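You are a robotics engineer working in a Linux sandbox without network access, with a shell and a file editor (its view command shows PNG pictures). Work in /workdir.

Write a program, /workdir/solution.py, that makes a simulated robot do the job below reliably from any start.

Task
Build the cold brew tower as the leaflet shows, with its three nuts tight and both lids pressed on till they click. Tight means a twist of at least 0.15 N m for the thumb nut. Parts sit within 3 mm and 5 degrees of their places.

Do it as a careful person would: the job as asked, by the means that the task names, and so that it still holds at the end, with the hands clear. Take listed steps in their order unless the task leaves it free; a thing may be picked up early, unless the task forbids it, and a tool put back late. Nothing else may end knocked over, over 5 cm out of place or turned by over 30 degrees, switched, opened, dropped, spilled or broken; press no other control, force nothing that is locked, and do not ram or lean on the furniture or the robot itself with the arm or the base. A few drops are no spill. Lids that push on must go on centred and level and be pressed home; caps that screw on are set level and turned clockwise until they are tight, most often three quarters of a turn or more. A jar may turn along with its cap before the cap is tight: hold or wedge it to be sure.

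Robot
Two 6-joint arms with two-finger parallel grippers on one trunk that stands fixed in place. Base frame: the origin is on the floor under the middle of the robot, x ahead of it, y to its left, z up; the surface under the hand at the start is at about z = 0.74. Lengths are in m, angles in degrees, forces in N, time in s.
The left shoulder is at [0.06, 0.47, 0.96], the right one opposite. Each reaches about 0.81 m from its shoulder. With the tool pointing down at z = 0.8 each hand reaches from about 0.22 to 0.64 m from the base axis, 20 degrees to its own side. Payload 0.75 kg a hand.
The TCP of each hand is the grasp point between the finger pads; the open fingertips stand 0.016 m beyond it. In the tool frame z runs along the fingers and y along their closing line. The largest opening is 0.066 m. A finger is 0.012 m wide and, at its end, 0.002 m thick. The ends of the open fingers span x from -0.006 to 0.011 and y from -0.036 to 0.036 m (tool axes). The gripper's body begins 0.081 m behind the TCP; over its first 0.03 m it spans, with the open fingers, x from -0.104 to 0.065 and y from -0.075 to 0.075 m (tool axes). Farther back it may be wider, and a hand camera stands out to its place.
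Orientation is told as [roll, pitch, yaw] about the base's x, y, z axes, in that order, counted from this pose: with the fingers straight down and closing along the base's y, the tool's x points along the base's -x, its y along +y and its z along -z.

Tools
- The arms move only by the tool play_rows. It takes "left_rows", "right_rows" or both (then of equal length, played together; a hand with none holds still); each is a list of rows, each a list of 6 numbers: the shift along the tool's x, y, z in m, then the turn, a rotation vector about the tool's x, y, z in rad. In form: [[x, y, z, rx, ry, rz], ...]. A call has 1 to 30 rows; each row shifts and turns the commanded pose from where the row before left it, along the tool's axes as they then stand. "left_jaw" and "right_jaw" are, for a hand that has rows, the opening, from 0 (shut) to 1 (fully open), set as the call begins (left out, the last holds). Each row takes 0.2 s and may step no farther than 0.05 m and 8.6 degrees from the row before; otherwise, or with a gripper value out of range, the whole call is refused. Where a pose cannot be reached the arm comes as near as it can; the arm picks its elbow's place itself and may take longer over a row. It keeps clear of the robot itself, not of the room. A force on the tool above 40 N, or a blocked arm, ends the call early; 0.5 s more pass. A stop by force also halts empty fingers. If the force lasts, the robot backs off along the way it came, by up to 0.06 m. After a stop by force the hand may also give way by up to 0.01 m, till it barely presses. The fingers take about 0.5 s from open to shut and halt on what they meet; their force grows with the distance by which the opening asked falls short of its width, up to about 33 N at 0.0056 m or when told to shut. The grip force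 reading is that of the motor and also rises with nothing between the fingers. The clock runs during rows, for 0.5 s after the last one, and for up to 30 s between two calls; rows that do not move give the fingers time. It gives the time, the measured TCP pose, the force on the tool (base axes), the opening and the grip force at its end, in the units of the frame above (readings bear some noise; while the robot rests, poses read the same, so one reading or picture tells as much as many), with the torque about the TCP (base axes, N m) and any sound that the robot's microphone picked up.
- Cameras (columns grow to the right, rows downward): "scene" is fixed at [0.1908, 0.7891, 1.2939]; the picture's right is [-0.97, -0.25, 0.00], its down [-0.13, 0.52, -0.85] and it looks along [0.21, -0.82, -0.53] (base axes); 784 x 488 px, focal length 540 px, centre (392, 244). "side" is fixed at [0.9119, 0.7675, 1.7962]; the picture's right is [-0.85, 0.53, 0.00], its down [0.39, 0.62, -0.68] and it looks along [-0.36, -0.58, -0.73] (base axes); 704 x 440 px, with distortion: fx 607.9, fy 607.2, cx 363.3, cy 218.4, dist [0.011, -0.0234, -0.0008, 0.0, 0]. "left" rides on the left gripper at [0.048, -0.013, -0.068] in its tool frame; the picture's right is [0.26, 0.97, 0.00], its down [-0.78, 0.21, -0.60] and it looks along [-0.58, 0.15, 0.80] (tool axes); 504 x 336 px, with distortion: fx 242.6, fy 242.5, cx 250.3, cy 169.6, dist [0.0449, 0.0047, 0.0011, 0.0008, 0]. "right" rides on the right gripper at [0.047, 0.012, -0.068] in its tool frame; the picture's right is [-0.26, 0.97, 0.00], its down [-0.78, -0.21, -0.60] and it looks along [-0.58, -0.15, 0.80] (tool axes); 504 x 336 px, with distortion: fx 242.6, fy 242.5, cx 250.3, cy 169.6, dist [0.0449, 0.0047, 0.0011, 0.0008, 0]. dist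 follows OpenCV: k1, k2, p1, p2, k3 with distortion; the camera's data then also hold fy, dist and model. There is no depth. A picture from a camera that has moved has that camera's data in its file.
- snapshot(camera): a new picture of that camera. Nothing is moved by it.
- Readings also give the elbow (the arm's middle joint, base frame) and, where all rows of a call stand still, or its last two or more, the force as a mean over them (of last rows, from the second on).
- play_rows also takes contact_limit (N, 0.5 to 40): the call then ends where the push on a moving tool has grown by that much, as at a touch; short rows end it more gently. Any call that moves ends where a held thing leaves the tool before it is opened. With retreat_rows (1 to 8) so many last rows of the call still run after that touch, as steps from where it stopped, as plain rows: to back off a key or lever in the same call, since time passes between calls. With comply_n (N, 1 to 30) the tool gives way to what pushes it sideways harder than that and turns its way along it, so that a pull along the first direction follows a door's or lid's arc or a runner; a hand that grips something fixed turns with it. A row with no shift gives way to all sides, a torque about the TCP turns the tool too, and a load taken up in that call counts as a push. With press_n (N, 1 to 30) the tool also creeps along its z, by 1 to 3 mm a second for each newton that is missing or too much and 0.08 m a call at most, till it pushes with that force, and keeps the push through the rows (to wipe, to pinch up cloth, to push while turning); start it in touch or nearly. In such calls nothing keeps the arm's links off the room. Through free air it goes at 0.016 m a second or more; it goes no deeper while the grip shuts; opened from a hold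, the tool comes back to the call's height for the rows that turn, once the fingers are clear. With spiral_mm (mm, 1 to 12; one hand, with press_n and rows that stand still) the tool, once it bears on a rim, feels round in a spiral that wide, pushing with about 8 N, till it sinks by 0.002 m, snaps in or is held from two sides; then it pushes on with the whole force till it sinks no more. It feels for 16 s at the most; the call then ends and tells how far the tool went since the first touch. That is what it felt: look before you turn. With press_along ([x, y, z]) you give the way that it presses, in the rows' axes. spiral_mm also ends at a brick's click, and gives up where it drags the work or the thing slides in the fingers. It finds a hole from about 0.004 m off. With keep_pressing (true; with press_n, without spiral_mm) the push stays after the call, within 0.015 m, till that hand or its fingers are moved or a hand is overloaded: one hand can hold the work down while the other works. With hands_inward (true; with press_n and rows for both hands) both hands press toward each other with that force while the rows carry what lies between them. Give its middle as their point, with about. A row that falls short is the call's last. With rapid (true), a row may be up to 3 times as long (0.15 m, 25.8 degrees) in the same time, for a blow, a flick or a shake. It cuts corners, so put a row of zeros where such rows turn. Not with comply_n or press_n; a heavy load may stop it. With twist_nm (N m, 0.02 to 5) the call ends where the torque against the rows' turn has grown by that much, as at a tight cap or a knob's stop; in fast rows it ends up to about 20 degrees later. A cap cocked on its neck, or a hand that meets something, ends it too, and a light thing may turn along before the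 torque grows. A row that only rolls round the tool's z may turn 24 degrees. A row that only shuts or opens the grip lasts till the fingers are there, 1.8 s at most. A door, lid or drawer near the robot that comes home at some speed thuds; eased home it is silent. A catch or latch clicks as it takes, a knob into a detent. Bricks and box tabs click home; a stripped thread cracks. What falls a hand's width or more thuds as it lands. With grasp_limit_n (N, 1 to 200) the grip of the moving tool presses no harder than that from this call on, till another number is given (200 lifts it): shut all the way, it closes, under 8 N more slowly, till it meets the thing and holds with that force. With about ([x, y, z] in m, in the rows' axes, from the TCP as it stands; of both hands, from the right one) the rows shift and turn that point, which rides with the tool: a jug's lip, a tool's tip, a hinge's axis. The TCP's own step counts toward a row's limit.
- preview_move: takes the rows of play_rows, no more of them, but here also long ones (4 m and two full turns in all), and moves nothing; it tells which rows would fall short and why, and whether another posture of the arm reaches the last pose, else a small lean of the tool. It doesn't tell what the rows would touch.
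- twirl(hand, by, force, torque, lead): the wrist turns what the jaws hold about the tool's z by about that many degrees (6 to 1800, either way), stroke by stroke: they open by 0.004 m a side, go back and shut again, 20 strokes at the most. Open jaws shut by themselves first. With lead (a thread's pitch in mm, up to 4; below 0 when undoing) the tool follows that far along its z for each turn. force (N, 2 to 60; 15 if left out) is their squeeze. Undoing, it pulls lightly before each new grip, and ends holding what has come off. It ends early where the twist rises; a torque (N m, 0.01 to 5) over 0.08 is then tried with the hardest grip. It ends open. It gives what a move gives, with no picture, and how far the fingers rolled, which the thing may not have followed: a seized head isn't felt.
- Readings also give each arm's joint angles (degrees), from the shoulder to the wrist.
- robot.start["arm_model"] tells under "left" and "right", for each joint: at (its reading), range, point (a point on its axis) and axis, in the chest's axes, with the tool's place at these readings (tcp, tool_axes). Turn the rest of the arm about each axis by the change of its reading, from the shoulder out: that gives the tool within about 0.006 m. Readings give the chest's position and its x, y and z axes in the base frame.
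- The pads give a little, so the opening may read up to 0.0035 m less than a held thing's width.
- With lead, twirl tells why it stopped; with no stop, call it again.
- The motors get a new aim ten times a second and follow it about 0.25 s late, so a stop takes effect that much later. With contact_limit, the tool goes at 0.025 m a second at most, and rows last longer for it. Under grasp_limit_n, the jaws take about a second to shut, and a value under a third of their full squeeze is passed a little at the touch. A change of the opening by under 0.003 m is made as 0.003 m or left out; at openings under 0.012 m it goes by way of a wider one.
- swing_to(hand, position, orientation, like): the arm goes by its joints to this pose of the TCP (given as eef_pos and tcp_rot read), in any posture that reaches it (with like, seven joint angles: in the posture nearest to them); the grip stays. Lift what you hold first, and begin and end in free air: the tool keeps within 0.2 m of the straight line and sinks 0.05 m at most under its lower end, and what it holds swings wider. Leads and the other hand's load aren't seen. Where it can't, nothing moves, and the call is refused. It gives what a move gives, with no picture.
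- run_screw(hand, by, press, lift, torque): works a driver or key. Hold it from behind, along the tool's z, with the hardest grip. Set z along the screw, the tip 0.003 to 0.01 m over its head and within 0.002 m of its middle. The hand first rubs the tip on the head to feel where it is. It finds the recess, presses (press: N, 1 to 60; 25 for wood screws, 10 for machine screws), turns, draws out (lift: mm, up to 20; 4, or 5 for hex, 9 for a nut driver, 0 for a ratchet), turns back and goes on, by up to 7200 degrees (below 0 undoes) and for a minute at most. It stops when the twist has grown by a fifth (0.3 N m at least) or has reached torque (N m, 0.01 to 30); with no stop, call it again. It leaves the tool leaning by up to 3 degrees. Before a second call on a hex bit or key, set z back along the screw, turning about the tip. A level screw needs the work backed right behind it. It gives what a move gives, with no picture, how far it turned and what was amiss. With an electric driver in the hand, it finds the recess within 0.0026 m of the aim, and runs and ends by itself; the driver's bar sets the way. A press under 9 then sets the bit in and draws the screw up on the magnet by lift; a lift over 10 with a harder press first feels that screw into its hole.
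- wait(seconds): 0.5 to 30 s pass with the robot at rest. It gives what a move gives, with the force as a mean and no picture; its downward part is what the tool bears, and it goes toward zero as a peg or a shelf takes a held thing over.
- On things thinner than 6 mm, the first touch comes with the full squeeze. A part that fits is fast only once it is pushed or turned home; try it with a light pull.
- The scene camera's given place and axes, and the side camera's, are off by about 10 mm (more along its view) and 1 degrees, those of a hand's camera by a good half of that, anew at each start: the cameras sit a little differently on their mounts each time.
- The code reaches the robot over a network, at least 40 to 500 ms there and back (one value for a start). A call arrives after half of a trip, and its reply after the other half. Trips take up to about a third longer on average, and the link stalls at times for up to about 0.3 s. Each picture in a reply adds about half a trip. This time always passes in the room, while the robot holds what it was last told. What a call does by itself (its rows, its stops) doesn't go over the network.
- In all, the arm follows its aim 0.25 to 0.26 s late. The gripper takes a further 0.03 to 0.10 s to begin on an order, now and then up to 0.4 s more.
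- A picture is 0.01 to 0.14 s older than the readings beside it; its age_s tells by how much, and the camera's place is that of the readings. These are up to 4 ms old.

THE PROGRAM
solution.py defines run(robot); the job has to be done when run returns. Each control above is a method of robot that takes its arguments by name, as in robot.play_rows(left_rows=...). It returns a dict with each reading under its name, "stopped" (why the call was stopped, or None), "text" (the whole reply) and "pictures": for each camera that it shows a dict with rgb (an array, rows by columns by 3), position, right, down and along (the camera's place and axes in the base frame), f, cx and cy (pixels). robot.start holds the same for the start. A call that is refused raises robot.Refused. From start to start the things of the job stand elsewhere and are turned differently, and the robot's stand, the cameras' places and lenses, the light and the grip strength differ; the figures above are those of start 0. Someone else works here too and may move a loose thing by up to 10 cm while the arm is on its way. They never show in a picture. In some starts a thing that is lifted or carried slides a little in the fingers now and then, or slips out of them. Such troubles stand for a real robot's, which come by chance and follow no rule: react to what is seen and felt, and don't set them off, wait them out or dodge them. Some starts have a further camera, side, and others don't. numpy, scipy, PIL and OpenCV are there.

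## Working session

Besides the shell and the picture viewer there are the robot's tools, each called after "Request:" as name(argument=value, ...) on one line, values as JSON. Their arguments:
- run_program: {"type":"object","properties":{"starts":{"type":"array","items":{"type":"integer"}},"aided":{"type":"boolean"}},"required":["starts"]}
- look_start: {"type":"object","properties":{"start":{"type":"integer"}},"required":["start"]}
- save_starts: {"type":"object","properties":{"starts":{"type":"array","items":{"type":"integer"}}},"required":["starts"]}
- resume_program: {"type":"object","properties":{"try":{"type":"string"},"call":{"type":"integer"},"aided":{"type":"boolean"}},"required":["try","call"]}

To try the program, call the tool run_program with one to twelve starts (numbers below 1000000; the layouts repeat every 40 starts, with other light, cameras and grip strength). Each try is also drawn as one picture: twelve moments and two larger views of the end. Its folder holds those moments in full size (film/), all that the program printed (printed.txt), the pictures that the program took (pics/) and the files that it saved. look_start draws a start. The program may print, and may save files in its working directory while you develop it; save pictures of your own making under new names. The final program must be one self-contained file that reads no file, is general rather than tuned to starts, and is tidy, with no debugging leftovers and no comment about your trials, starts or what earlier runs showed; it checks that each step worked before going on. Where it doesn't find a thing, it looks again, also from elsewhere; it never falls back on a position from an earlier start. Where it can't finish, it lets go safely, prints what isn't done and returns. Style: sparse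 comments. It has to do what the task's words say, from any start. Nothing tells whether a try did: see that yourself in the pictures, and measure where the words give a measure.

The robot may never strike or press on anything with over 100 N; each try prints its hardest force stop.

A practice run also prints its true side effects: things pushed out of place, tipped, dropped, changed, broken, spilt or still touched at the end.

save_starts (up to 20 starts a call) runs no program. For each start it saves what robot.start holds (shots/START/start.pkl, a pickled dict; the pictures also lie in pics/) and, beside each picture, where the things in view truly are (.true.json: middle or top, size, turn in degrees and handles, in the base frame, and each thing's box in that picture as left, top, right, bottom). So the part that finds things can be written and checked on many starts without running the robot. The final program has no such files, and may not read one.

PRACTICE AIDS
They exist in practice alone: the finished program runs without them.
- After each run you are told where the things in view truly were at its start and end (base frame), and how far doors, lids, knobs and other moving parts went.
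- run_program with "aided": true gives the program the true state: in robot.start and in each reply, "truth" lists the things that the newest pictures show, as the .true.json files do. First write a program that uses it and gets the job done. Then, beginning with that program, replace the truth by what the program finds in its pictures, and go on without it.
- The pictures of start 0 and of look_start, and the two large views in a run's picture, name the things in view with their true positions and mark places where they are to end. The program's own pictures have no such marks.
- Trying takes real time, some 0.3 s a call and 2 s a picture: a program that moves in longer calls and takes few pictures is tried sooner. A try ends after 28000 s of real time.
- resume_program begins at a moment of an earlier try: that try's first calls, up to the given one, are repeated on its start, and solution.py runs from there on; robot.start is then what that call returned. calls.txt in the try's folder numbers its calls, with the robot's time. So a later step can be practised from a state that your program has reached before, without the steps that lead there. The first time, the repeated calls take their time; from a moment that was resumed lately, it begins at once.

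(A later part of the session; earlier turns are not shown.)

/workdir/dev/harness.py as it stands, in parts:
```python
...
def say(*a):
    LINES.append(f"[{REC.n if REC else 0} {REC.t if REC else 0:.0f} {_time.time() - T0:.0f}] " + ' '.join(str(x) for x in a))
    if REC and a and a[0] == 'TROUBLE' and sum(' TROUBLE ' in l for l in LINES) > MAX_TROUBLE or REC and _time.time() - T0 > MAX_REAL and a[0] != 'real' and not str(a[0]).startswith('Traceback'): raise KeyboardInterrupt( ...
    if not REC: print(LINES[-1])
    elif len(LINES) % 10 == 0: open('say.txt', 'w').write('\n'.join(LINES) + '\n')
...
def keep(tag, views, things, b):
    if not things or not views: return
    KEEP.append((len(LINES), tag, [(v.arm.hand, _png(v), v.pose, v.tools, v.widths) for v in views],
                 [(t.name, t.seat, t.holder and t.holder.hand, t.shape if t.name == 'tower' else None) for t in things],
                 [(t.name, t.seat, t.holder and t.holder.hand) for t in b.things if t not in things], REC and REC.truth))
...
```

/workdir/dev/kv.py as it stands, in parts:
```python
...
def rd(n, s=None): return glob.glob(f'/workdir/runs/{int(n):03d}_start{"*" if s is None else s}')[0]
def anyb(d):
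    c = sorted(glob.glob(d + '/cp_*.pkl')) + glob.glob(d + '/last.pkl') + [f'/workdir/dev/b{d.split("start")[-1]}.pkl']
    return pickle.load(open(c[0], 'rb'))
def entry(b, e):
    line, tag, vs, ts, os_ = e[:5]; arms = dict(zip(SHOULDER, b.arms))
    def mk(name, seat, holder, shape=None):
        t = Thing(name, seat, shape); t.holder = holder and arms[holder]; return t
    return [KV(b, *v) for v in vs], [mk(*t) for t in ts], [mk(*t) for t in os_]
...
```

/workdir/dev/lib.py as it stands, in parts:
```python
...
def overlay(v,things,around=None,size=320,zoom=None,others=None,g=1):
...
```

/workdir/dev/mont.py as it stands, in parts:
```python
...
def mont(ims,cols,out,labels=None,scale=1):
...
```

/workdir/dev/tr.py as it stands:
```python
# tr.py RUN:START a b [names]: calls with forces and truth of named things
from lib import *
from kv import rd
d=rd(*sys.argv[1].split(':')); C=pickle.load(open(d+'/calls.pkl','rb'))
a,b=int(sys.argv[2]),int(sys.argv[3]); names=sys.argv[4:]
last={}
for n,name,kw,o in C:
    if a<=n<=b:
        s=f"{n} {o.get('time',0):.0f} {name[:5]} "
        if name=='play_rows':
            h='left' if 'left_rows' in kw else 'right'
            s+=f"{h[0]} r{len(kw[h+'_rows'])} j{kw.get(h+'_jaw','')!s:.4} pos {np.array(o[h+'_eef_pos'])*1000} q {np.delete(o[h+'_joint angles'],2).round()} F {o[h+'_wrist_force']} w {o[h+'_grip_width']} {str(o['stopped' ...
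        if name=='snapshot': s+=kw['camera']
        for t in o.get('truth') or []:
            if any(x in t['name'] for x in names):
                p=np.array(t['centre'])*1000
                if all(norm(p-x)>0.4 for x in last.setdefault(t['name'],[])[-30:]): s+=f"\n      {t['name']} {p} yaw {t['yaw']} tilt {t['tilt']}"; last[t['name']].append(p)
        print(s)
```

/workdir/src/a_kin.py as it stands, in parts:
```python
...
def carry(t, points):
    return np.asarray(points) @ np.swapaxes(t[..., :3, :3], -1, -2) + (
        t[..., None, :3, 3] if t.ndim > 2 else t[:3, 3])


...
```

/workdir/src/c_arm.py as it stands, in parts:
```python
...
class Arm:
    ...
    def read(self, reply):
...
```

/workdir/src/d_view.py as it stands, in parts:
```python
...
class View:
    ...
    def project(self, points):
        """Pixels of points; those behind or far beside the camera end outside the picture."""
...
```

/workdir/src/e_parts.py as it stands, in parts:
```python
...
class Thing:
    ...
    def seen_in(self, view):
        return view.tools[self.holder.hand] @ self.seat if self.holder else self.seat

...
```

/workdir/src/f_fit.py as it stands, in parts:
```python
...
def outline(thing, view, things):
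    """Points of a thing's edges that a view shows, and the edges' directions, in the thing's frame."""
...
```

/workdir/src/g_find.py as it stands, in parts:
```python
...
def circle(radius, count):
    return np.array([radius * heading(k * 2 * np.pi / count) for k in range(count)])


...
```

```bash
cd /workdir; sort -k2 -n /tmp/mem.txt | tail -2; for s in 53 54 55 56 57 58 59 60 61 62; do echo "--- $s"; grep -E "TROUBLE|DROPPED|ODD|relay" runs/024_start$s/say.txt | grep -v "torque grew" | grep -v "'snap'}" | cut -c1-190; done
```

```text
04:25:51 Mem: 3984 529 3511 13 134 3454 0.15
04:26:11 Mem: 3984 530 3510 13 135 3454 0.10
--- 53
[260 534 575] TROUBLE Trouble('the brown lid has moved')
[581 1134 1155] TROUBLE Trouble("the tower isn't where it was")
[648 1251 1280] TROUBLE Trouble("the tower isn't where it was")
[1054 1967 2000] TROUBLE Trouble("the tower isn't where it was")
[1057 1975 2006] TROUBLE Trouble('no place to set the shelf down')
[1058 1975 2007] TROUBLE Trouble('no place to set the shelf down')
[1059 1975 2008] TROUBLE Trouble('no place to set the shelf down')
    say('TROUBLE', repr(error) if isinstance(error, Trouble) else _tb.format_exc())  #D
    if REC and a and a[0] == 'TROUBLE' and sum(' TROUBLE ' in l for l in LINES) > MAX_TROUBLE or REC and _time.time() - T0 > MAX_REAL and a[0] != 'real' and not str(a[0]).startswith('Traceba
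--- 54
[684 1241 1311] TROUBLE Trouble("the tower isn't where it was")
[686 1247 1318] TROUBLE Trouble('no place to set the shelf down')
[687 1247 1319] TROUBLE Trouble('no place to set the shelf down')
[688 1247 1320] TROUBLE Trouble('no place to set the shelf down')
[689 1247 1322] TROUBLE Trouble('no place to set the shelf down')
[690 1247 1323] TROUBLE Trouble('no place to set the shelf down')
[691 1247 1324] TROUBLE Trouble('no place to set the shelf down')
    say('TROUBLE', repr(error) if isinstance(error, Trouble) else _tb.format_exc())  #D
    if REC and a and a[0] == 'TROUBLE' and sum(' TROUBLE ' in l for l in LINES) > MAX_TROUBLE or REC and _time.time() - T0 > MAX_REAL and a[0] != 'real' and not str(a[0]).startswith('Traceba
--- 55
[616 1395 1383] TROUBLE Trouble("the tower isn't where it was")
[1108 2442 2427] TROUBLE Trouble("the tower isn't where it was")
[1331 2989 4033] ODD play_rows {'stopped': 'stopped in row 11 (right hand): the held thing left the tool; the commanded pose is now the measured one', 'stopped in row 11 (right hand)': 'the 
[1391 3128 4258] TROUBLE Trouble('no way to bring the nut in')
[1552 3536 4890] TROUBLE Trouble('no way to hold the tower')
[1559 3564 4913] TROUBLE Trouble('no way to hold the tower')
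[1569 3600 4935] TROUBLE Trouble('no way to hold the tower')
[1575 3622 4952] TROUBLE Trouble('no way to hold the tower')
    say('TROUBLE', repr(error) if isinstance(error, Trouble) else _tb.format_exc())  #D
    if REC and a and a[0] == 'TROUBLE' and sum(' TROUBLE ' in l for l in LINES) > MAX_TROUBLE or REC and _time.time() - T0 > MAX_REAL and a[0] != 'real' and not str(a[0]).startswith('Traceba
--- 56
[408 781 853] TROUBLE Trouble('the brown lid has moved')
[456 872 926] TROUBLE Trouble("the brown lid wasn't caught")
[479 922 965] ODD play_rows {'stopped': 'stopped in row 4 (right hand): the held thing left the tool; the commanded pose is now the measured one', 'stopped in row 4 (right hand)': 'the held 
[479 922 965] DROPPED brown lid [ 422.7  -343.26  769.21] 0.0 stopped in row 4 (right hand): the held thing left the tool; the commanded pose is now the measured one
[479 922 965] TROUBLE Halted('the brown lid has slipped from the fingers')
[675 1276 1312] TROUBLE Trouble("the tower isn't where it was")
[891 1651 1763] ODD play_rows {'stopped': 'stopped in row 5 (left hand): the held thing left the tool; the commanded pose is now the measured one', 'stopped in row 5 (left hand)': 'the held 
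[891 1651 1763] DROPPED shelf [338.07 -13.48 984.63] 0.0 stopped in row 5 (left hand): the held thing left the tool; the commanded pose is now the measured one
[891 1651 1763] TROUBLE Halted('the shelf has slipped from the fingers')
[982 1821 1885] TROUBLE Trouble('the shelf is nowhere to be seen')
[1072 1992 2029] TROUBLE Trouble('the shelf is nowhere to be seen')
    say('TROUBLE', repr(error) if isinstance(error, Trouble) else _tb.format_exc())  #D
    if REC and a and a[0] == 'TROUBLE' and sum(' TROUBLE ' in l for l in LINES) > MAX_TROUBLE or REC and _time.time() - T0 > MAX_REAL and a[0] != 'real' and not str(a[0]).startswith('Traceba
--- 57
[199 399 451] TROUBLE Trouble("the coaster isn't in its place")
[285 575 573] TROUBLE Trouble('the coaster is nowhere to be seen')
[366 734 696] TROUBLE Trouble('the coaster is nowhere to be seen')
[444 892 810] TROUBLE Trouble('the coaster is nowhere to be seen')
[524 1049 926] TROUBLE Trouble('the coaster is nowhere to be seen')
[609 1211 1039] TROUBLE Trouble('the coaster is nowhere to be seen')
[686 1361 1156] TROUBLE Trouble('the coaster is nowhere to be seen')
    say('TROUBLE', repr(error) if isinstance(error, Trouble) else _tb.format_exc())  #D
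    if REC and a and a[0] == 'TROUBLE' and sum(' TROUBLE ' in l for l in LINES) > MAX_TROUBLE or REC and _time.time() - T0 > MAX_REAL and a[0] != 'real' and not str(a[0]).startswith('Traceba
--- 58
[123 240 348] TROUBLE Trouble('no free way for the left arm')
[596 1124 1253] ODD play_rows {'heard': 'thud, thud'}
[608 1142 1268] TROUBLE Trouble("the sleeve isn't in its place")
[695 1300 1403] TROUBLE Trouble('the sleeve is nowhere to be seen')
[787 1476 1535] TROUBLE Trouble('the sleeve is nowhere to be seen')
[874 1636 1658] TROUBLE Trouble('the sleeve is nowhere to be seen')
[970 1816 1795] TROUBLE Trouble('the sleeve is nowhere to be seen')
[1062 1990 1914] TROUBLE Trouble('the sleeve is nowhere to be seen')
    say('TROUBLE', repr(error) if isinstance(error, Trouble) else _tb.format_exc())  #D
    if REC and a and a[0] == 'TROUBLE' and sum(' TROUBLE ' in l for l in LINES) > MAX_TROUBLE or REC and _time.time() - T0 > MAX_REAL and a[0] != 'real' and not str(a[0]).startswith('Traceba
--- 59
[380 816 895] ODD play_rows {'the right wrist leant on something, up to 7 N': ''}
[464 981 1044] TROUBLE Trouble("the tower isn't where it was")
[513 1086 1141] TROUBLE Trouble("the tower isn't where it was")
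[608 1273 1343] TROUBLE Trouble("the tower isn't where it was")
[616 1301 1362] TROUBLE Trouble("the tower isn't where it was")
[622 1320 1379] TROUBLE Trouble("the tower isn't where it was")
[728 1542 1627] TROUBLE Trouble("the tower isn't where it was")
[767 1626 1696] ODD play_rows {'stopped': 'stopped in row 8 (left hand): the held thing left the tool; the commanded pose is now the measured one', 'stopped in row 8 (left hand)': 'the held 
[767 1626 1696] DROPPED shelf [460.95  71.63 806.6 ] 0.0 stopped in row 8 (left hand): the held thing left the tool; the commanded pose is now the measured one
[767 1626 1696] TROUBLE Halted('the shelf has slipped from the fingers')
    say('TROUBLE', repr(error) if isinstance(error, Trouble) else _tb.format_exc())  #D
    if REC and a and a[0] == 'TROUBLE' and sum(' TROUBLE ' in l for l in LINES) > MAX_TROUBLE or REC and _time.time() - T0 > MAX_REAL and a[0] != 'real' and not str(a[0]).startswith('Traceba
--- 60
[549 1185 1202] TROUBLE Trouble("the tower isn't where it was")
[606 1301 1318] TROUBLE Trouble("the tower isn't where it was")
[1016 2098 2102] TROUBLE Trouble("the tower isn't where it was")
[1467 3056 4524] TROUBLE Trouble("the tower isn't where it was")
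[1786 3871 7406] TROUBLE Trouble("the tower isn't where it was")
[1923 4152 7696] TROUBLE Trouble("the tower isn't where it was")
--- 61
[498 1121 1110] ODD play_rows {'stopped': 'stopped in row 5 (left hand): the held thing left the tool; the commanded pose is now the measured one', 'stopped in row 5 (left hand)': 'the held 
[498 1121 1110] DROPPED shelf [348.56 162.73 799.05] 0.0 stopped in row 5 (left hand): the held thing left the tool; the commanded pose is now the measured one
[498 1121 1110] TROUBLE Halted('the shelf has slipped from the fingers')
[537 1208 1184] ODD play_rows {'stopped': 'stopped in row 10 (left hand): the held thing left the tool; the commanded pose is now the measured one', 'stopped in row 10 (left hand)': 'the hel
[537 1208 1184] DROPPED shelf [340.72 163.93 825.66] 0.0 stopped in row 10 (left hand): the held thing left the tool; the commanded pose is now the measured one
[537 1208 1184] TROUBLE Halted('the shelf has slipped from the fingers')
[579 1303 1272] ODD play_rows {'stopped': 'stopped in row 27 (left hand): the held thing left the tool; the commanded pose is now the measured one', 'heard': 'thud', 'stopped in row 27 (left
[579 1303 1272] DROPPED shelf [ 312.89   43.63 1263.58] 0.0 stopped in row 27 (left hand): the held thing left the tool; the commanded pose is now the measured one
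[579 1303 1272] TROUBLE Halted('the shelf has slipped from the fingers')
[1323 2943 4121] TROUBLE Traceback (most recent call last):
[1344 2990 4161] TROUBLE Traceback (most recent call last):
[1365 3040 4206] TROUBLE Traceback (most recent call last):
[1388 3096 4253] TROUBLE Traceback (most recent call last):
    say('TROUBLE', repr(error) if isinstance(error, Trouble) else _tb.format_exc())  #D
    if REC and a and a[0] == 'TROUBLE' and sum(' TROUBLE ' in l for l in LINES) > MAX_TROUBLE or REC and _time.time() - T0 > MAX_REAL and a[0] != 'real' and not str(a[0]).startswith('Traceba
--- 62
[450 996 1038] TROUBLE Trouble("the tower isn't where it was")
[544 1180 1188] TROUBLE Trouble('the sleeve is nowhere to be seen')
[618 1332 1312] TROUBLE Trouble('the sleeve is nowhere to be seen')
[693 1488 1437] TROUBLE Trouble('the sleeve is nowhere to be seen')
[768 1644 1550] TROUBLE Trouble('the sleeve is nowhere to be seen')
[843 1798 1665] TROUBLE Trouble('the sleeve is nowhere to be seen')
[919 1956 1781] TROUBLE Trouble('the sleeve is nowhere to be seen')
    say('TROUBLE', repr(error) if isinstance(error, Trouble) else _tb.format_exc())  #D
    if REC and a and a[0] == 'TROUBLE' and sum(' TROUBLE ' in l for l in LINES) > MAX_TROUBLE or REC and _time.time() - T0 > MAX_REAL and a[0] != 'real' and not str(a[0]).startswith('Traceba
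```

```bash
cd /workdir; tail -3 /tmp/mem.txt; sort -k2 -n /tmp/mem.txt | grep -v Mem | tail -1; for s in 53 54 55 56 59 60 62; do echo "--- $s"; grep -B2 "tower isn't" runs/024_start$s/say.txt | grep -v -- '^--' | sed 's/np.float64//g' | cut -c1-150; done
```

```text
04:25:31 Mem: 3984 528 3512 13 134 3455 0.12
04:25:51 Mem: 3984 529 3511 13 134 3454 0.15
04:26:11 Mem: 3984 530 3510 13 135 3454 0.10
--- 53
[581 1134 1155] in hand 1 0.61 51 pad [-0.05  0.21 -0.04] foot [-0.16  0.52  0.24] [ 0.42 -2.55 -0.17] 50.0
[581 1134 1155] tower 0.0 0 [0. 0. 0.] [-0.  0. -0.] 0.3 []
[581 1134 1155] TROUBLE Trouble("the tower isn't where it was")
[648 1251 1280] in hand 1 0.64 71 pad [ 0.38  1.13 -0.37] foot [ 0.16  0.69 -0.38] [ 0.45 -3.81  0.31] 49.6
[648 1251 1280] tower 0.0 0 [0. 0. 0.] [ 0.  0. -0.] 0.16 []
[648 1251 1280] TROUBLE Trouble("the tower isn't where it was")
[1054 1967 2000] in hand 1 0.76 46 pad [ 0.08 -0.09  0.07] foot [ 0.08 -0.06 -0.01] [-0.12 -0.11 -0.  ] 51.2
[1054 1967 2000] tower 0.49 65 [-1.38  0.52 -1.32] [-0.01 -0.05  0.18] 0.23 []
[1054 1967 2000] TROUBLE Trouble("the tower isn't where it was")
--- 54
[684 1241 1311] in hand 1 0.8 72 pad [ 0.22 -0.07 -0.03] foot [ 0.06 -0.04 -0.02] [-0.17  0.05 -0.13] 51.0
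[684 1241 1311] tower 0.55 12 [ 1.17 -1.6   0.01] [ 0.02  0.02 -0.08] 0.33 [('r', (2.3))]
[684 1241 1311] TROUBLE Trouble("the tower isn't where it was")
--- 55
[616 1395 1383] in hand 1 0.63 54 pad [-0.06  0.01 -0.06] foot [-0.02  0.07 -0.07] [ 0.11 -0.31  0.12] 51.5
[616 1395 1383] tower 0.0 0 [0. 0. 0.] [0. 0. 0.] 0.53 []
[616 1395 1383] TROUBLE Trouble("the tower isn't where it was")
[1108 2442 2427] in hand 1 0.9 49 pad [-0.07 -0.    0.24] foot [0.   0.05 0.24] [ 0.09 -0.78  0.16] 51.2
[1108 2442 2427] tower 0.0 0 [0. 0. 0.] [ 0. -0. -0.] 0.25 []
[1108 2442 2427] TROUBLE Trouble("the tower isn't where it was")
--- 56
[675 1276 1312] in hand 1 0.84 59 pad [-1.29 -1.31  0.07] foot [0.58 0.23 0.01] [ 0.06 -1.68 -0.03] 16.6
[675 1276 1312] tower 0.52 44 [ 1.25  4.46 -0.28] [-0.06  0.01  0.04] 0.48 [('l', (2.0))]
[675 1276 1312] TROUBLE Trouble("the tower isn't where it was")
--- 59
[464 981 1044] in hand 1 0.79 82 pad [-0.66  0.2   0.01] foot [-0.37 -0.53  0.04] [ 0.35  0.45 -0.17] 16.8
[464 981 1044] tower 0.61 25 [ 0.67  0.56 -0.44] [-0.01  0.01 -2.06] 0.26 [('l', (1.6)), ('r', (0.1))]
[464 981 1044] TROUBLE Trouble("the tower isn't where it was")
[513 1086 1141] in hand 1 0.82 78 pad [ 0.1   0.08 -0.06] foot [-0.35 -0.29 -0.05] [-0.22  0.33  0.15] 16.5
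[513 1086 1141] tower 0.57 62 [-0.79  2.92  1.04] [-0.04 -0.06 -1.61] 0.34 [('l', (1.7))]
[513 1086 1141] TROUBLE Trouble("the tower isn't where it was")
[600 1260 1331] lower -2 [1.05 0.46 0.53] [ 1.3 -0.9  2.9]
[608 1273 1343] tower 0.51 574 [ 2.85  1.33 -1.35] [-0.03  0.11 -0.44] 0.48 []
[608 1273 1343] TROUBLE Trouble("the tower isn't where it was")
[616 1301 1362] tower 0.54 521 [-0.76  3.98 -0.03] [0.   0.   0.05] 0.44 [('l', (5.3))]
[616 1301 1362] tower 0.51 499 [-0.74  3.84 -0.07] [-0.02  0.    0.05] 0.46 [('l', (5.2))]
[616 1301 1362] TROUBLE Trouble("the tower isn't where it was")
[622 1320 1378] tower 0.54 487 [-0.61 -0.76  0.82] [ 0.02  0.1  -0.23] 0.43 [('l', (6.3))]
[622 1320 1379] tower 0.55 488 [-0.6  -0.7   0.85] [ 0.03  0.1  -0.22] 0.42 [('l', (6.3))]
[622 1320 1379] TROUBLE Trouble("the tower isn't where it was")
[728 1542 1627] in hand 1 0.69 32 pad [-0.77 -0.41 -1.12] foot [-0.77 -0.42 -1.2 ] [-0.01 -0.12  0.11] 49.8
[728 1542 1627] tower 0.56 146 [2.4  2.91 0.05] [-0.03  0.05  0.22] 0.67 [('l', (0.1)), ('r', (2.9))]
[728 1542 1627] TROUBLE Trouble("the tower isn't where it was")
--- 60
[549 1185 1202] in hand 1 0.79 90 pad [-0.03  0.1  -0.  ] foot [ 0.    0.03 -0.01] [ 0.1  -0.1   0.09] 50.0
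[549 1185 1202] tower 0.62 40 [1.11 1.06 1.15] [-0.05  0.03  0.49] 0.41 [('r', (0.2))]
[549 1185 1202] TROUBLE Trouble("the tower isn't where it was")
[606 1301 1318] in hand 1 0.79 82 pad [-0.08  0.08 -0.68] foot [ 0.57 -0.94 -0.31] [0.54 4.37 0.11] 50.0
[606 1301 1318] tower 0.62 25 [ 2.63  1.48 -0.01] [-0.03  0.05  0.11] 0.4 [('r', (0.2))]
[606 1301 1318] TROUBLE Trouble("the tower isn't where it was")
[1016 2098 2101] in hand 1 0.89 69 pad [0.12 0.28 0.01] foot [-0.13  0.01  0.01] [-0.09  0.22  0.06] 17.0
[1016 2098 2102] tower 0.57 116 [1.21 0.11 0.66] [ 0.    0.05 -1.69] 0.4 [('l', (0.2))]
[1016 2098 2102] TROUBLE Trouble("the tower isn't where it was")
[1462 3046 4516] screw left 0 205 hold 1.11
[1467 3056 4524] tower 0.5 295 [ 0.92 -1.81 -0.29] [ 0.06 -0.13 -1.46] 0.52 []
[1467 3056 4524] TROUBLE Trouble("the tower isn't where it was")
[1786 3871 7405] in hand 1 0.57 387 pad [-0.13 -0.44 -0.02] foot [-0.04  0.03 -0.02] [-0.42 -0.03  0.24] 57.1
[1786 3871 7406] tower 0.55 321 [ 0.61  0.72 -1.71] [-0.01 -0.09 -0.12] 0.24 [('l', (0.6))]
[1786 3871 7406] TROUBLE Trouble("the tower isn't where it was")
[1916 4142 7685] lower -2 [-0.87 -0.34  1.83] [-5.8 -5.9 -1.9]
[1923 4152 7696] tower 0.56 145 [-0.73 -1.24 -1.43] [-0.02  0.04  1.91] 0.43 [('l', (1.5))]
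[1923 4152 7696] TROUBLE Trouble("the tower isn't where it was")
--- 62
[450 996 1038] in hand 1 0.65 54 pad [-0.22 -0.33 -0.05] foot [-0.85 -0.14 -0.04] [-0.15  0.33  0.25] 16.6
[450 996 1038] tower 0.85 11 [ 0.06 -0.06 -0.  ] [-0.    0.   -0.03] 0.34 [('r', (0.0))]
[450 996 1038] TROUBLE Trouble("the tower isn't where it was")
```

```bash
cd /workdir/dev; export OMP_NUM_THREADS=1; cat > ks.py <<'EOF'
# ks.py RUN:START:CALL[:tag[:views]] ... [opts]  : shows the KEEP entries made at those calls
from kv import *
import functools
@functools.cache
def load(r,s):
    d=rd(r,s); L=open(d+'/say.txt').read().split('\n'); L=[l for l in L if l.startswith('[')]
    return anyb(d),pickle.load(open(d+'/keep.pkl','rb')),L
def at(r,s,call,tag=None):
    b,K,L=load(r,s); return [(b,e) for e in K if L[e[0]-1].startswith(f'[{call} ') and (not tag or e[1]==tag)]
if __name__=='__main__':
    opts=dict(x.split('=') for x in sys.argv[1:] if '=' in x); ims=[];labs=[]
    for x in sys.argv[1:]:
        if '=' in x: continue
        r,s,call,*rest=x.split(':'); tag=rest[0] if rest else None
        for b,e in at(r,s,call,tag)[:1 if tag else None]:
            V,T,O=entry(b,e)
            for k,v in enumerate(V):
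                if len(rest)>1 and str(k) not in rest[1]: continue
                if 'full' in opts:
                    im=np.ascontiguousarray(gam(np.ascontiguousarray(v.rgb[...,::-1]),.7))
                    if 'bare' not in opts:
                        for t,col in zip(T,itertools.cycle([(0,255,0),(255,0,255)])):
                            for p in v.project(carry(t.seen_in(v),outline(t,v,T+O)[0])): cv2.circle(im,(int(p[0]*8),int(p[1]*8)),5,col,-1,cv2.LINE_AA,3)
                    ims.append(np.ascontiguousarray(im[::-1,::-1]))
                else: ims.append(overlay(v,[] if 'bare' in opts else T,T[0],size=int(opts.get('size',300)),zoom=float(opts['zoom']) if 'zoom' in opts else None,others=T+O))
                labs.append(f'{s}:{call}.{k} {e[1]} {v.arm.hand[0]}')
    mont(ims,int(opts.get('cols',min(len(ims),3 if 'full' in opts else 4))),'/workdir/pics/m.png',labs)
EOF
python3 ks.py 24:53:581:tower 24:54:684:tower 24:56:675:tower 24:59:464:tower full=1
cd ..; for s in 53 54 55 56 57 58 59 60 61 62; do echo -n "$s: "; grep "] tower" runs/024_start$s/say.txt | awk '{print $5}' | sort -n | awk '{a[NR]=$1} END {print NR, a[int(NR*.05)+1], a[int(NR*.25)+1], a[int(NR*.5)+1], a[int(NR*.9)]}'; done
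```

```text
53: 67 0.61 0.7 0.76 0.81
54: 38 0.63 0.71 0.77 0.89
55: 115 0.7 0.77 0.8 0.88
56: 65 0.66 0.74 0.82 0.9
57: 8 0.81 0.87 0.88 0.9
58: 61 0.67 0.74 0.79 0.84
59: 57 0.52 0.63 0.7 0.84
60: 129 0.58 0.68 0.72 0.81
61: 98 0.71 0.75 0.8 0.85
62: 41 0.72 0.79 0.82 0.87
```

View /workdir/pics/m.png

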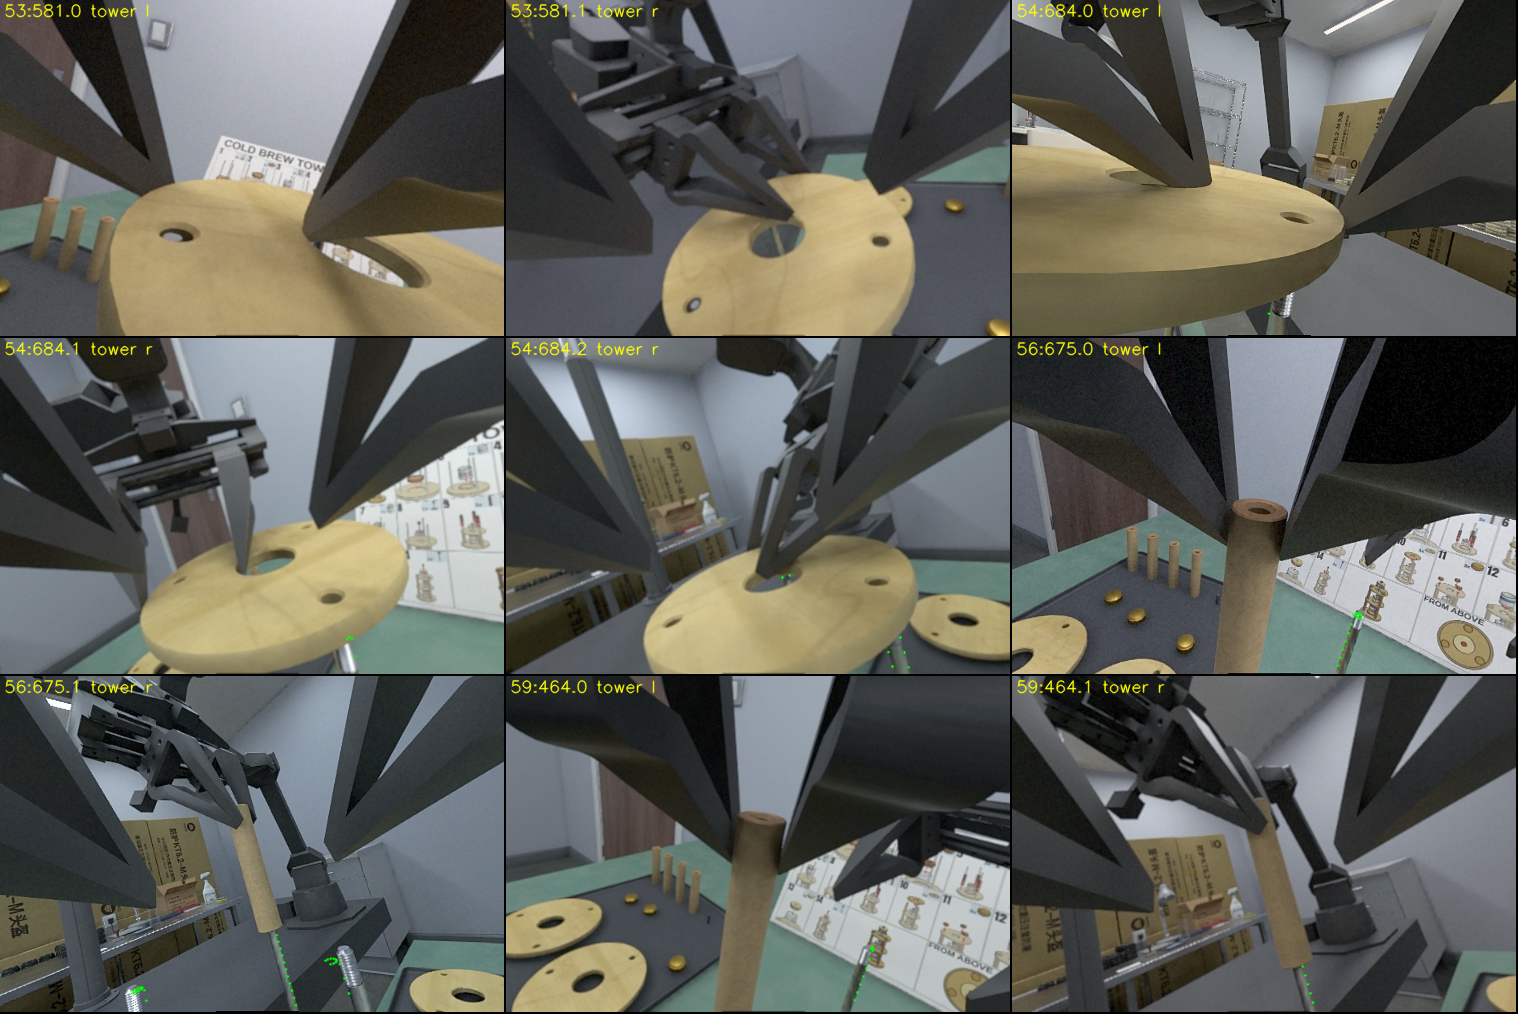

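```bash
cd /workdir; f() { sed 's/np.float64//g' runs/024_start$1/say.txt | awk -v a=$2 -v b=$3 '{n=substr($1,2)+0; if (n>=a && n<=b) print}' | cut -c1-${4:-170}; }; echo 61; f 61 475 660; echo 56; f 56 850 900
```

```text
61
[477 1069 1065] tower 0.75 808 [ 2.84  0.55 -0.15] [ 0.16  0.02 -0.22] 0.3 [('r', (1.5)), ('l', (1.2))]
[477 1069 1065] CHECK sleeve 0.95 174 [ 0.18 -0.22  0.63] [ 0.09 -0.03]
[477 1069 1065] CHECKPOINT 6
[477 1069 1065] ===== shelf
[484 1091 1081] inspect shelf 1.02 [-0.03 -0.15 -0.77] [349.13 163.45 756.9 ]
[484 1091 1084] plan shelf left 1.28 (0.042, 60, array([-23.,  51.,  90., -63.,  73., 140.]))
[490 1108 1094] last look 0.6 100 0.9 [-0.04 -0.03  0.22]
[497 1118 1106] grip 52.0 [ 1.85 -1.78  4.33]
[498 1121 1110] ODD play_rows {'stopped': 'stopped in row 5 (left hand): the held thing left the tool; the commanded pose is now the measured one', 'stopped in row 5 (lef
[498 1121 1110] DROPPED shelf [348.56 162.73 799.05] 0.0 stopped in row 5 (left hand): the held thing left the tool; the commanded pose is now the measured one
[498 1121 1110] TROUBLE Halted('the shelf has slipped from the fingers')
[508 1146 1126] tower 0.85 937 [-1.37 -0.39 -0.35] [-0.13 -0.08 -0.16] 0.16 [('l', (0.9)), ('r', (0.7))]
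[508 1146 1127] tower 0.85 940 [ 0.02 -0.   -0.  ] [ 0.01 -0.01  0.02] 0.15 [('l', (0.2)), ('r', (0.2))]
[508 1146 1127] tower 0.85 940 [ 0.   -0.01 -0.  ] [-0. -0.  0.] 0.15 [('l', (0.1)), ('r', (0.1))]
[523 1174 1149] stock 0.16 doubt ['shelf'] wanted ['shelf'] found [('shelf', [342.0, 164.0, 756.0])]
[527 1185 1159] inspect shelf 1.1 [-0.29 -0.01  0.83] [341.7  164.33 757.11]
[527 1185 1162] plan shelf left 1.28 (0.042, 60, array([-23.,  51.,  91., -63.,  73., 141.]))
[531 1196 1169] last look 0.58 99 1.0 [0.06 0.03 0.04]
[536 1204 1180] grip 52.0 [ 1.55 -1.81  4.27]
[537 1208 1184] ODD play_rows {'stopped': 'stopped in row 10 (left hand): the held thing left the tool; the commanded pose is now the measured one', 'stopped in row 10 (l
[537 1208 1184] DROPPED shelf [340.72 163.93 825.66] 0.0 stopped in row 10 (left hand): the held thing left the tool; the commanded pose is now the measured one
[537 1208 1184] TROUBLE Halted('the shelf has slipped from the fingers')
[547 1233 1204] tower 0.83 910 [ 0.14 -0.91  0.17] [-0.04 -0.03 -0.02] 0.11 [('l', (0.5)), ('r', (0.5))]
[547 1233 1204] tower 0.83 908 [ 0.01  0.02 -0.02] [ 0.01 -0.    0.01] 0.11 [('l', (0.1)), ('r', (0.1))]
[547 1233 1205] tower 0.83 908 [ 0.    0.01 -0.02] [ 0.01 -0.   -0.  ] 0.11 [('l', (0.0)), ('r', (0.0))]
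[562 1260 1229] stock 0.16 doubt ['shelf'] wanted ['shelf'] found [('shelf', [334.0, 162.0, 757.0])]
[566 1272 1238] inspect shelf 0.98 [-0.44 -0.33  0.51] [333.63 161.44 757.07]
[566 1272 1242] plan shelf left 1.27 (0.042, 60, array([-23.,  48.,  98., -68.,  68., 143.]))
[570 1283 1248] last look 0.54 91 0.9 [ 0.16 -0.02  0.1 ]
[576 1292 1260] grip 52.4 [ 1.13 -1.73  4.17]
[578 1295 1264] in hand 1 0.6 21 pad [ 2.96  0.74 -0.26] foot [ 3.69  1.41 -0.1 ] [1.26 0.03 0.47] 52.0
[578 1295 1264] bring 1.28 [[-77.0, 28.0, 81.0, 66.0, 63.0, -96.0], [-77.0, 40.0, 87.0, 77.0, 56.0, -117.0]]
[579 1303 1272] ODD play_rows {'stopped': 'stopped in row 27 (left hand): the held thing left the tool; the commanded pose is now the measured one', 'heard': 'thud', 'sto
[579 1303 1272] DROPPED shelf [ 312.89   43.63 1263.58] 0.0 stopped in row 27 (left hand): the held thing left the tool; the commanded pose is now the measured one
[579 1303 1272] TROUBLE Halted('the shelf has slipped from the fingers')
[588 1325 1288] tower 0.82 870 [ 0.11 -0.38  0.19] [-0.03  0.04 -0.04] 0.13 [('l', (0.4)), ('r', (0.6))]
[588 1325 1288] tower 0.82 871 [-0.    0.   -0.01] [0.   0.   0.01] 0.14 [('l', (0.0)), ('r', (0.1))]
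[588 1325 1288] tower 0.82 871 [ 0.   -0.01 -0.01] [-0.01  0.   -0.  ] 0.14 [('l', (0.0)), ('r', (0.0))]
[605 1362 1319] stock 0.16 doubt ['shelf', 'nut'] wanted ['shelf', 'nut'] found [('shelf', [338.0, 88.0, 758.0])]
[614 1388 1337] inspect shelf 0.94 [-0.26 -0.59  0.28] [338.01  87.59 758.56]
[614 1388 1341] plan shelf left 1.28 (0.042, 60, array([-31.,  50.,  93., -77.,  61., 137.]))
[618 1400 1348] last look 0.55 92 0.73 [0.15 0.1  1.12]
[624 1409 1360] grip 52.7 [ 0.12 -0.56  1.8 ]
[626 1412 1365] in hand 1 0.83 91 pad [ 1.99  2.06 -0.61] foot [ 2.4   2.16 -1.91] [ 0.06 -2.43  1.68] 52.0
[626 1412 1365] bring 1.27 [[-76.0, 27.0, 81.0, 63.0, 60.0, -96.0], [-76.0, 39.0, 88.0, 75.0, 53.0, -118.0]]
[630 1425 1380] in hand 1 0.78 84 pad [-0.09 -0.22 -0.12] foot [-0.07 -0.21 -0.18] [-0.02 -0.01  0.07] 52.0
[640 1449 1406] in hand 1 0.68 73 pad [ 0.04  0.04 -0.04] foot [-0.04 -0.04 -0.04] [-0.11 -0.11 -0.09] 52.0
[640 1449 1406] tower 0.74 92 [ 0.38  0.65 -0.11] [ 0.01 -0.   -0.17] 0.13 [('r', (0.4)), ('r', (1.6))]
[640 1449 1406] mate 0.83 95 [-0.03 -0.09  0.01]
[640 1449 1406] against 0.69 236 [1.39 0.15 0.33] [-0.28 -0.06 -0.24]
[640 1449 1406] off [  1.43  -1.49 138.74] 0.8 1.26
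[642 1454 1411] probed [ -0.17  -0.19 124.37] [ 0.24 -0.97 -1.11] [-2.   1.6  4.8]
[642 1454 1411] in? [ 0.88 -1.11  1.09]
[650 1467 1427] in hand 1 0.8 89 pad [0.02 0.19 0.02] foot [-0.08  0.09 -0.01] [-0.22  0.14 -0.07] 52.0
[650 1467 1427] tower 0.78 78 [1.08 0.2  0.45] [0.02 0.02 0.25] 0.16 [('r', (1.5)), ('r', (0.7))]
[650 1467 1427] mate 0.87 66 [ 0.03 -0.06  0.02]
[650 1467 1428] against 0.65 222 [1.23 0.56 0.25] [-0.52  0.25 -0.47]
[650 1467 1428] off [  2.84   0.39 132.96] 0.6 1.26
[652 1472 1432] probed [  0.22  -0.01 123.63] [-0.1  -1.58 -1.57] [-1.3  0.5  5. ]
[652 1472 1432] in? [ 1.51 -1.57  0.97]
[660 1488 1451] in hand 1 0.78 84 pad [ 0.03 -0.02  0.16] foot [-0.02 -0.08  0.07] [-0.06 -0.41  0.04] 52.0
[660 1488 1451] tower 0.76 81 [1.21 0.62 0.05] [-0.01  0.02  0.24] 0.17 [('l', (0.4)), ('r', (0.2)), ('r', (1.5))]
[660 1488 1451] mate 0.85 71 [ 0.06  0.04 -0.02]
[660 1488 1452] against 0.7 240 [1.54 0.15 0.17] [-0.25 -0.02 -0.36]
[660 1488 1452] off [  2.44  -0.94 133.34] 0.9 1.25
56
[852 1597 1666] probed [  0.47  -0.18 125.65] [ 1.99 -0.5   3.51] [-2.4 -0.5 12.2]
[852 1597 1666] in? [1.6  3.51 1.47]
[858 1607 1678] in hand 1 0.74 66 pad [0.26 0.11 0.79] foot [-0.09  0.11  0.7 ] [-0.2   0.66 -0.38] 50.3
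[858 1607 1678] tower 0.75 66 [-1.74 -0.16  0.65] [-0.01 -0.03  0.08] 0.18 [('r', (0.8))]
[858 1607 1678] mate 0.8 55 [-0.1   0.02 -0.04]
[858 1607 1678] against 0.44 114 [-0.26 -0.37  0.48] [-0.79  0.49  1.74]
[858 1607 1678] off [  6.04   0.92 130.3 ] 2.3 1.23
[866 1617 1696] probed [  2.48   1.27 125.19] [2.61 0.72 3.26] [-1.2  3.5 12.9]
[866 1617 1696] in? [2.38 3.26 1.37]
[873 1628 1710] in hand 1 0.78 70 pad [ 0.39 -0.3   0.45] foot [ 0.18 -0.28  0.48] [-0.19  0.44 -0.13] 50.3
[873 1628 1710] tower 0.7 58 [-0.21 -1.26 -0.13] [ 0.02 -0.02 -0.12] 0.16 [('r', (1.3))]
[873 1628 1711] mate 0.77 53 [-0.25 -0.33 -0.09]
[873 1628 1711] against 0.53 142 [ 0.95 -0.49  0.8 ] [-1.49  0.61  1.08]
[873 1628 1711] off [ -0.27  -0.77 128.61] 2.1 1.22
[881 1638 1730] probed [ -2.34  -0.82 125.78] [ -3.06  -0.17 -12.06] [-1.1  2.8 -0.4]
[883 1638 1732] in hand 1 0.73 62 pad [-0.46  0.83  0.14] foot [-0.99  0.49 -1.3 ] [ 1.07  2.77 -2.  ] 50.0
[883 1638 1732] tower 0.78 72 [ 0.16 -1.22  1.75] [-0.03  0.02 -0.5 ] 0.17 [('l', (0.4)), ('r', (0.1))]
[883 1638 1732] mate 0.86 32 [-0.01  0.08  0.04]
[883 1638 1732] against 0.96 107 [ 3.42 -2.89 -3.14] [ 0.23  0.44 -0.45]
[883 1638 1732] in? [  2.06 -19.83   4.29]
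[890 1648 1757] in hand 1 0.74 68 pad [ 0.29  0.46 -2.09] foot [ 1.02 -0.48 -4.96] [ 1.99 -4.39 -3.  ] 50.0
[890 1648 1758] tower 0.65 94 [3.24 0.91 0.15] [-0.02  0.06 -0.44] 0.22 [('r', (1.0)), ('r', (2.9))]
[890 1648 1758] mate 0.76 78 [ 0.01 -0.13  0.03]
[890 1648 1758] against 0.45 152 [ 0.18 -0.76  0.33] [-0.84  0.53  1.25]
[890 1648 1758] off [ -1.09  -4.62 114.17] 4.9 1.25
[891 1651 1763] ODD play_rows {'stopped': 'stopped in row 5 (left hand): the held thing left the tool; the commanded pose is now the measured one', 'stopped in row 5 (lef
[891 1651 1763] DROPPED shelf [338.07 -13.48 984.63] 0.0 stopped in row 5 (left hand): the held thing left the tool; the commanded pose is now the measured one
[891 1651 1763] TROUBLE Halted('the shelf has slipped from the fingers')
```

```bash
cd /workdir/dev; export OMP_NUM_THREADS=1; python3 tr.py 24:61 488 498 | cut -c1-150;  python3 tr.py 24:61 570 579 | cut -c1-150; python3 ks.py 24:61:490:last 24:61:578:hand 24:61:626:hand 24:56:858:gauge full=1; cd ..; grep -h -A3 "plan shelf" runs/024_start*/say.txt runs/021*/say.txt | grep -E "plan|grip" | sed 's/np.float64//g; s/array//' | awk '/plan/{p=$6" "$7" "$8" "$9" "$10$11$12$13$14$15$16} /grip/{print p, "|", $5,$6,$7,$8,$9}'
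```

```text
488 1106 play_ l r7 j pos [383.  146.1 832. ] q [  24.   41.   93.   60.   76. -134.] F [-0.1, -0.8, 2.1] w 0.0656 
489 1108 play_ l r7 j pos [384.7 146.4 787.3] q [  24.   48.   91.   61.   73. -139.] F [-4.2, 2.0, 2.7] w 0.0656 
490 0 snaps left
491 1110 play_ l r2 j pos [382.7 147.3 777.5] q [  24.   49.   91.   61.   73. -140.] F [-0.3, 1.0, 3.0] w 0.0656 
492 1111 play_ l r2 j pos [384.1 144.8 778.4] q [  24.   49.   91.   61.   73. -139.] F [-0.5, 0.5, -3.5] w 0.0656 
493 1112 play_ l r2 j pos [383.  145.9 778.9] q [  24.   49.   91.   61.   73. -140.] F [4.3, -2.5, -4.0] w 0.0656 
494 1114 play_ l r5 j pos [384.9 145.1 766.8] q [  24.   51.   90.   62.   72. -141.] F [-3.8, 2.6, 7.0] w 0.066 
495 1116 play_ l r2 j pos [384.8 145.  766.6] q [  24.   51.   90.   62.   72. -140.] F [0.5, 0.5, 4.5] w 0.0656 
496 1117 play_ l r2 j pos [384.7 144.8 766.6] q [  24.   51.   90.   62.   72. -141.] F [-0.6, 1.4, 8.0] w 0.0656 
497 1118 play_ l r1 j0.0 pos [384.6 144.2 766.9] q [  24.   51.   90.   62.   72. -141.] F [-0.7, 1.9, 8.3] w 0.052 
498 1121 play_ l r10 j pos [383.6 143.9 808.1] q [  24.   45.   92.   61.   74. -136.] F [-1.3, 1.6, -0.2] w 0.0 stopped in row 5 (left hand): the hel
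570 0 snaps left
571 1285 play_ l r2 j pos [369.6 146.4 779.2] q [  24.   46.   98.   65.   69. -142.] F [-4.0, 1.7, 2.5] w 0.066 
572 1286 play_ l r2 j pos [367.9 146.5 778.3] q [  24.   46.   98.   65.   69. -142.] F [-3.0, 1.5, 1.5] w 0.066 
573 1288 play_ l r4 j pos [369.6 144.1 766.3] q [  24.   48.   96.   66.   69. -143.] F [-2.5, 1.7, 7.1] w 0.066 
574 1289 play_ l r2 j pos [369.6 144.1 766.4] q [  24.   48.   96.   66.   69. -143.] F [1.0, -1.3, 5.8] w 0.066 
575 1290 play_ l r2 j pos [369.6 144.3 766.4] q [  24.   48.   96.   66.   69. -144.] F [3.7, -2.5, 7.8] w 0.066 
576 1292 play_ l r1 j0.0 pos [369.2 144.5 767.1] q [  24.   48.   97.   66.   69. -143.] F [-0.3, -1.6, 7.9] w 0.0524 
577 1295 play_ l r10 j pos [368.8 145.7 833.9] q [  24.   38.  100.   64.   72. -136.] F [4.5, -2.3, -4.7] w 0.052 
578 0 snaps left
579 1303 play_ l r27 j pos [ 317.5   83.5 1283.7] q [ 77.   7.  58. -56.  84.  57.] F [-0.1, 2.2, -1.7] w 0.0 stopped in row 27 (left hand): the held 
left 1.26 (0.042, 50, ([-29.,55.,73.,-56.,68.,122.])) | 52.0 [ 0.76 -0.06 2.88]
right 0.87 (0.042, 50, ([29.,55.,75.,67.,50.,-114.])) | 49.6 [ 0.78 -0.02 1.25]
right 0.89 (0.042, 50, ([23.,50.,86.,67.,54.,-124.])) | 49.8 [-0.19 -0.05 0.56] 
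left 1.34 (0.042, 20, ([-28.,41.,89.,-15.,66.,145.])) | 51.2 [-0.33 -0.03 1.1 ]
left 1.2 (-0.042, 50, ([-72.,45.,95.,81.,42.,-124.])) | 53.9 [ 1.23 -0.38 1.33]
left 1.27 (0.042, 50, ([-24.,52.,79.,-54.,69.,127.])) | 52.1 [-0.31 -0.28 2.46] 
left 0.64 (0.042, 40, ([-55.,60.,58.,47.,48.,-86.])) | 50.2 [ 0.14 -1.22 2.31]
left 1.33 (0.042, 30, ([-16.,41.,91.,-25.,69.,141.])) | 51.2 [ 1.11 -0.36 0.89]
right 0.93 (-0.042, 30, ([41.,56.,63.,4.,31.,-7.])) | 51.2 [ 1.84 -0.49 -0.36]
left 1.24 (-0.042, 50, ([-68.,37.,117.,89.,45.,-145.])) | 51.4 [ 1.44 -1.14 3.58]
left 1.24 (0.042, 50, ([-11.,41.,106.,-52.,66.,146.])) | 54.9 [-1.06 -0.64 1.16] 
left 0.84 (0.042, 50, ([-34.,46.,97.,66.,-23.,-46.])) | 50.7 [-0.59 -0.66 0.89] 
left 1.27 (0.042, 50, ([-19.,50.,85.,-52.,71.,133.])) | 51.7 [ 0.83 -1.12 3.25]
left 0.68 (0.042, 50, ([-51.,54.,78.,80.,32.,-109.])) | 50.3 [-0.08 0.15 1.83] 
left 0.65 (0.042, 50, ([-49.,54.,79.,88.,22.,-107.])) | 50.3 [ 0.74 -0.74 0.65]
left 1.33 (0.042, 20, ([-15.,36.,99.,-17.,61.,144.])) | 51.3 [-0.07 -0.01 0.02] 
left 1.28 (0.042, 60, ([-23.,51.,90.,-63.,73.,140.])) | 52.0 [ 1.85 -1.78 4.33]
left 1.28 (0.042, 60, ([-23.,51.,91.,-63.,73.,141.])) | 52.0 [ 1.55 -1.81 4.27]
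left 1.27 (0.042, 60, ([-23.,48.,98.,-68.,68.,143.])) | 52.4 [ 1.13 -1.73 4.17]
left 1.28 (0.042, 60, ([-31.,50.,93.,-77.,61.,137.])) | 52.7 [ 0.12 -0.56 1.8
left 1.34 (0.042, 20, ([-25.,30.,110.,-18.,55.,146.])) | 51.0 [-0.56 -0.02 0.51] 
1.28 (0.042, 50, ([-34., 49.,87.,-62.,60.,126.])) | [ 1.76 -0.67 3.24] 
1.28 (0.042, 50, ([-20., 45.,96.,-56.,66.,137.])) | [ 0.19 -0.91 2.08] 
1.34 (0.042, 20, ([-16., 30.,109.,-17.,56.,147.])) | [0.34 0.18 0.49]  
1.27 (0.042, 50, ([-14., 44.,99.,-54.,66.,141.])) | [ 1.66 -1.89 4.66] 
1.33 (0.042, 20, ([ -8.,30.,112.,-18.,54.,146.])) | [ 0.3 -0.17 0.91] 
```

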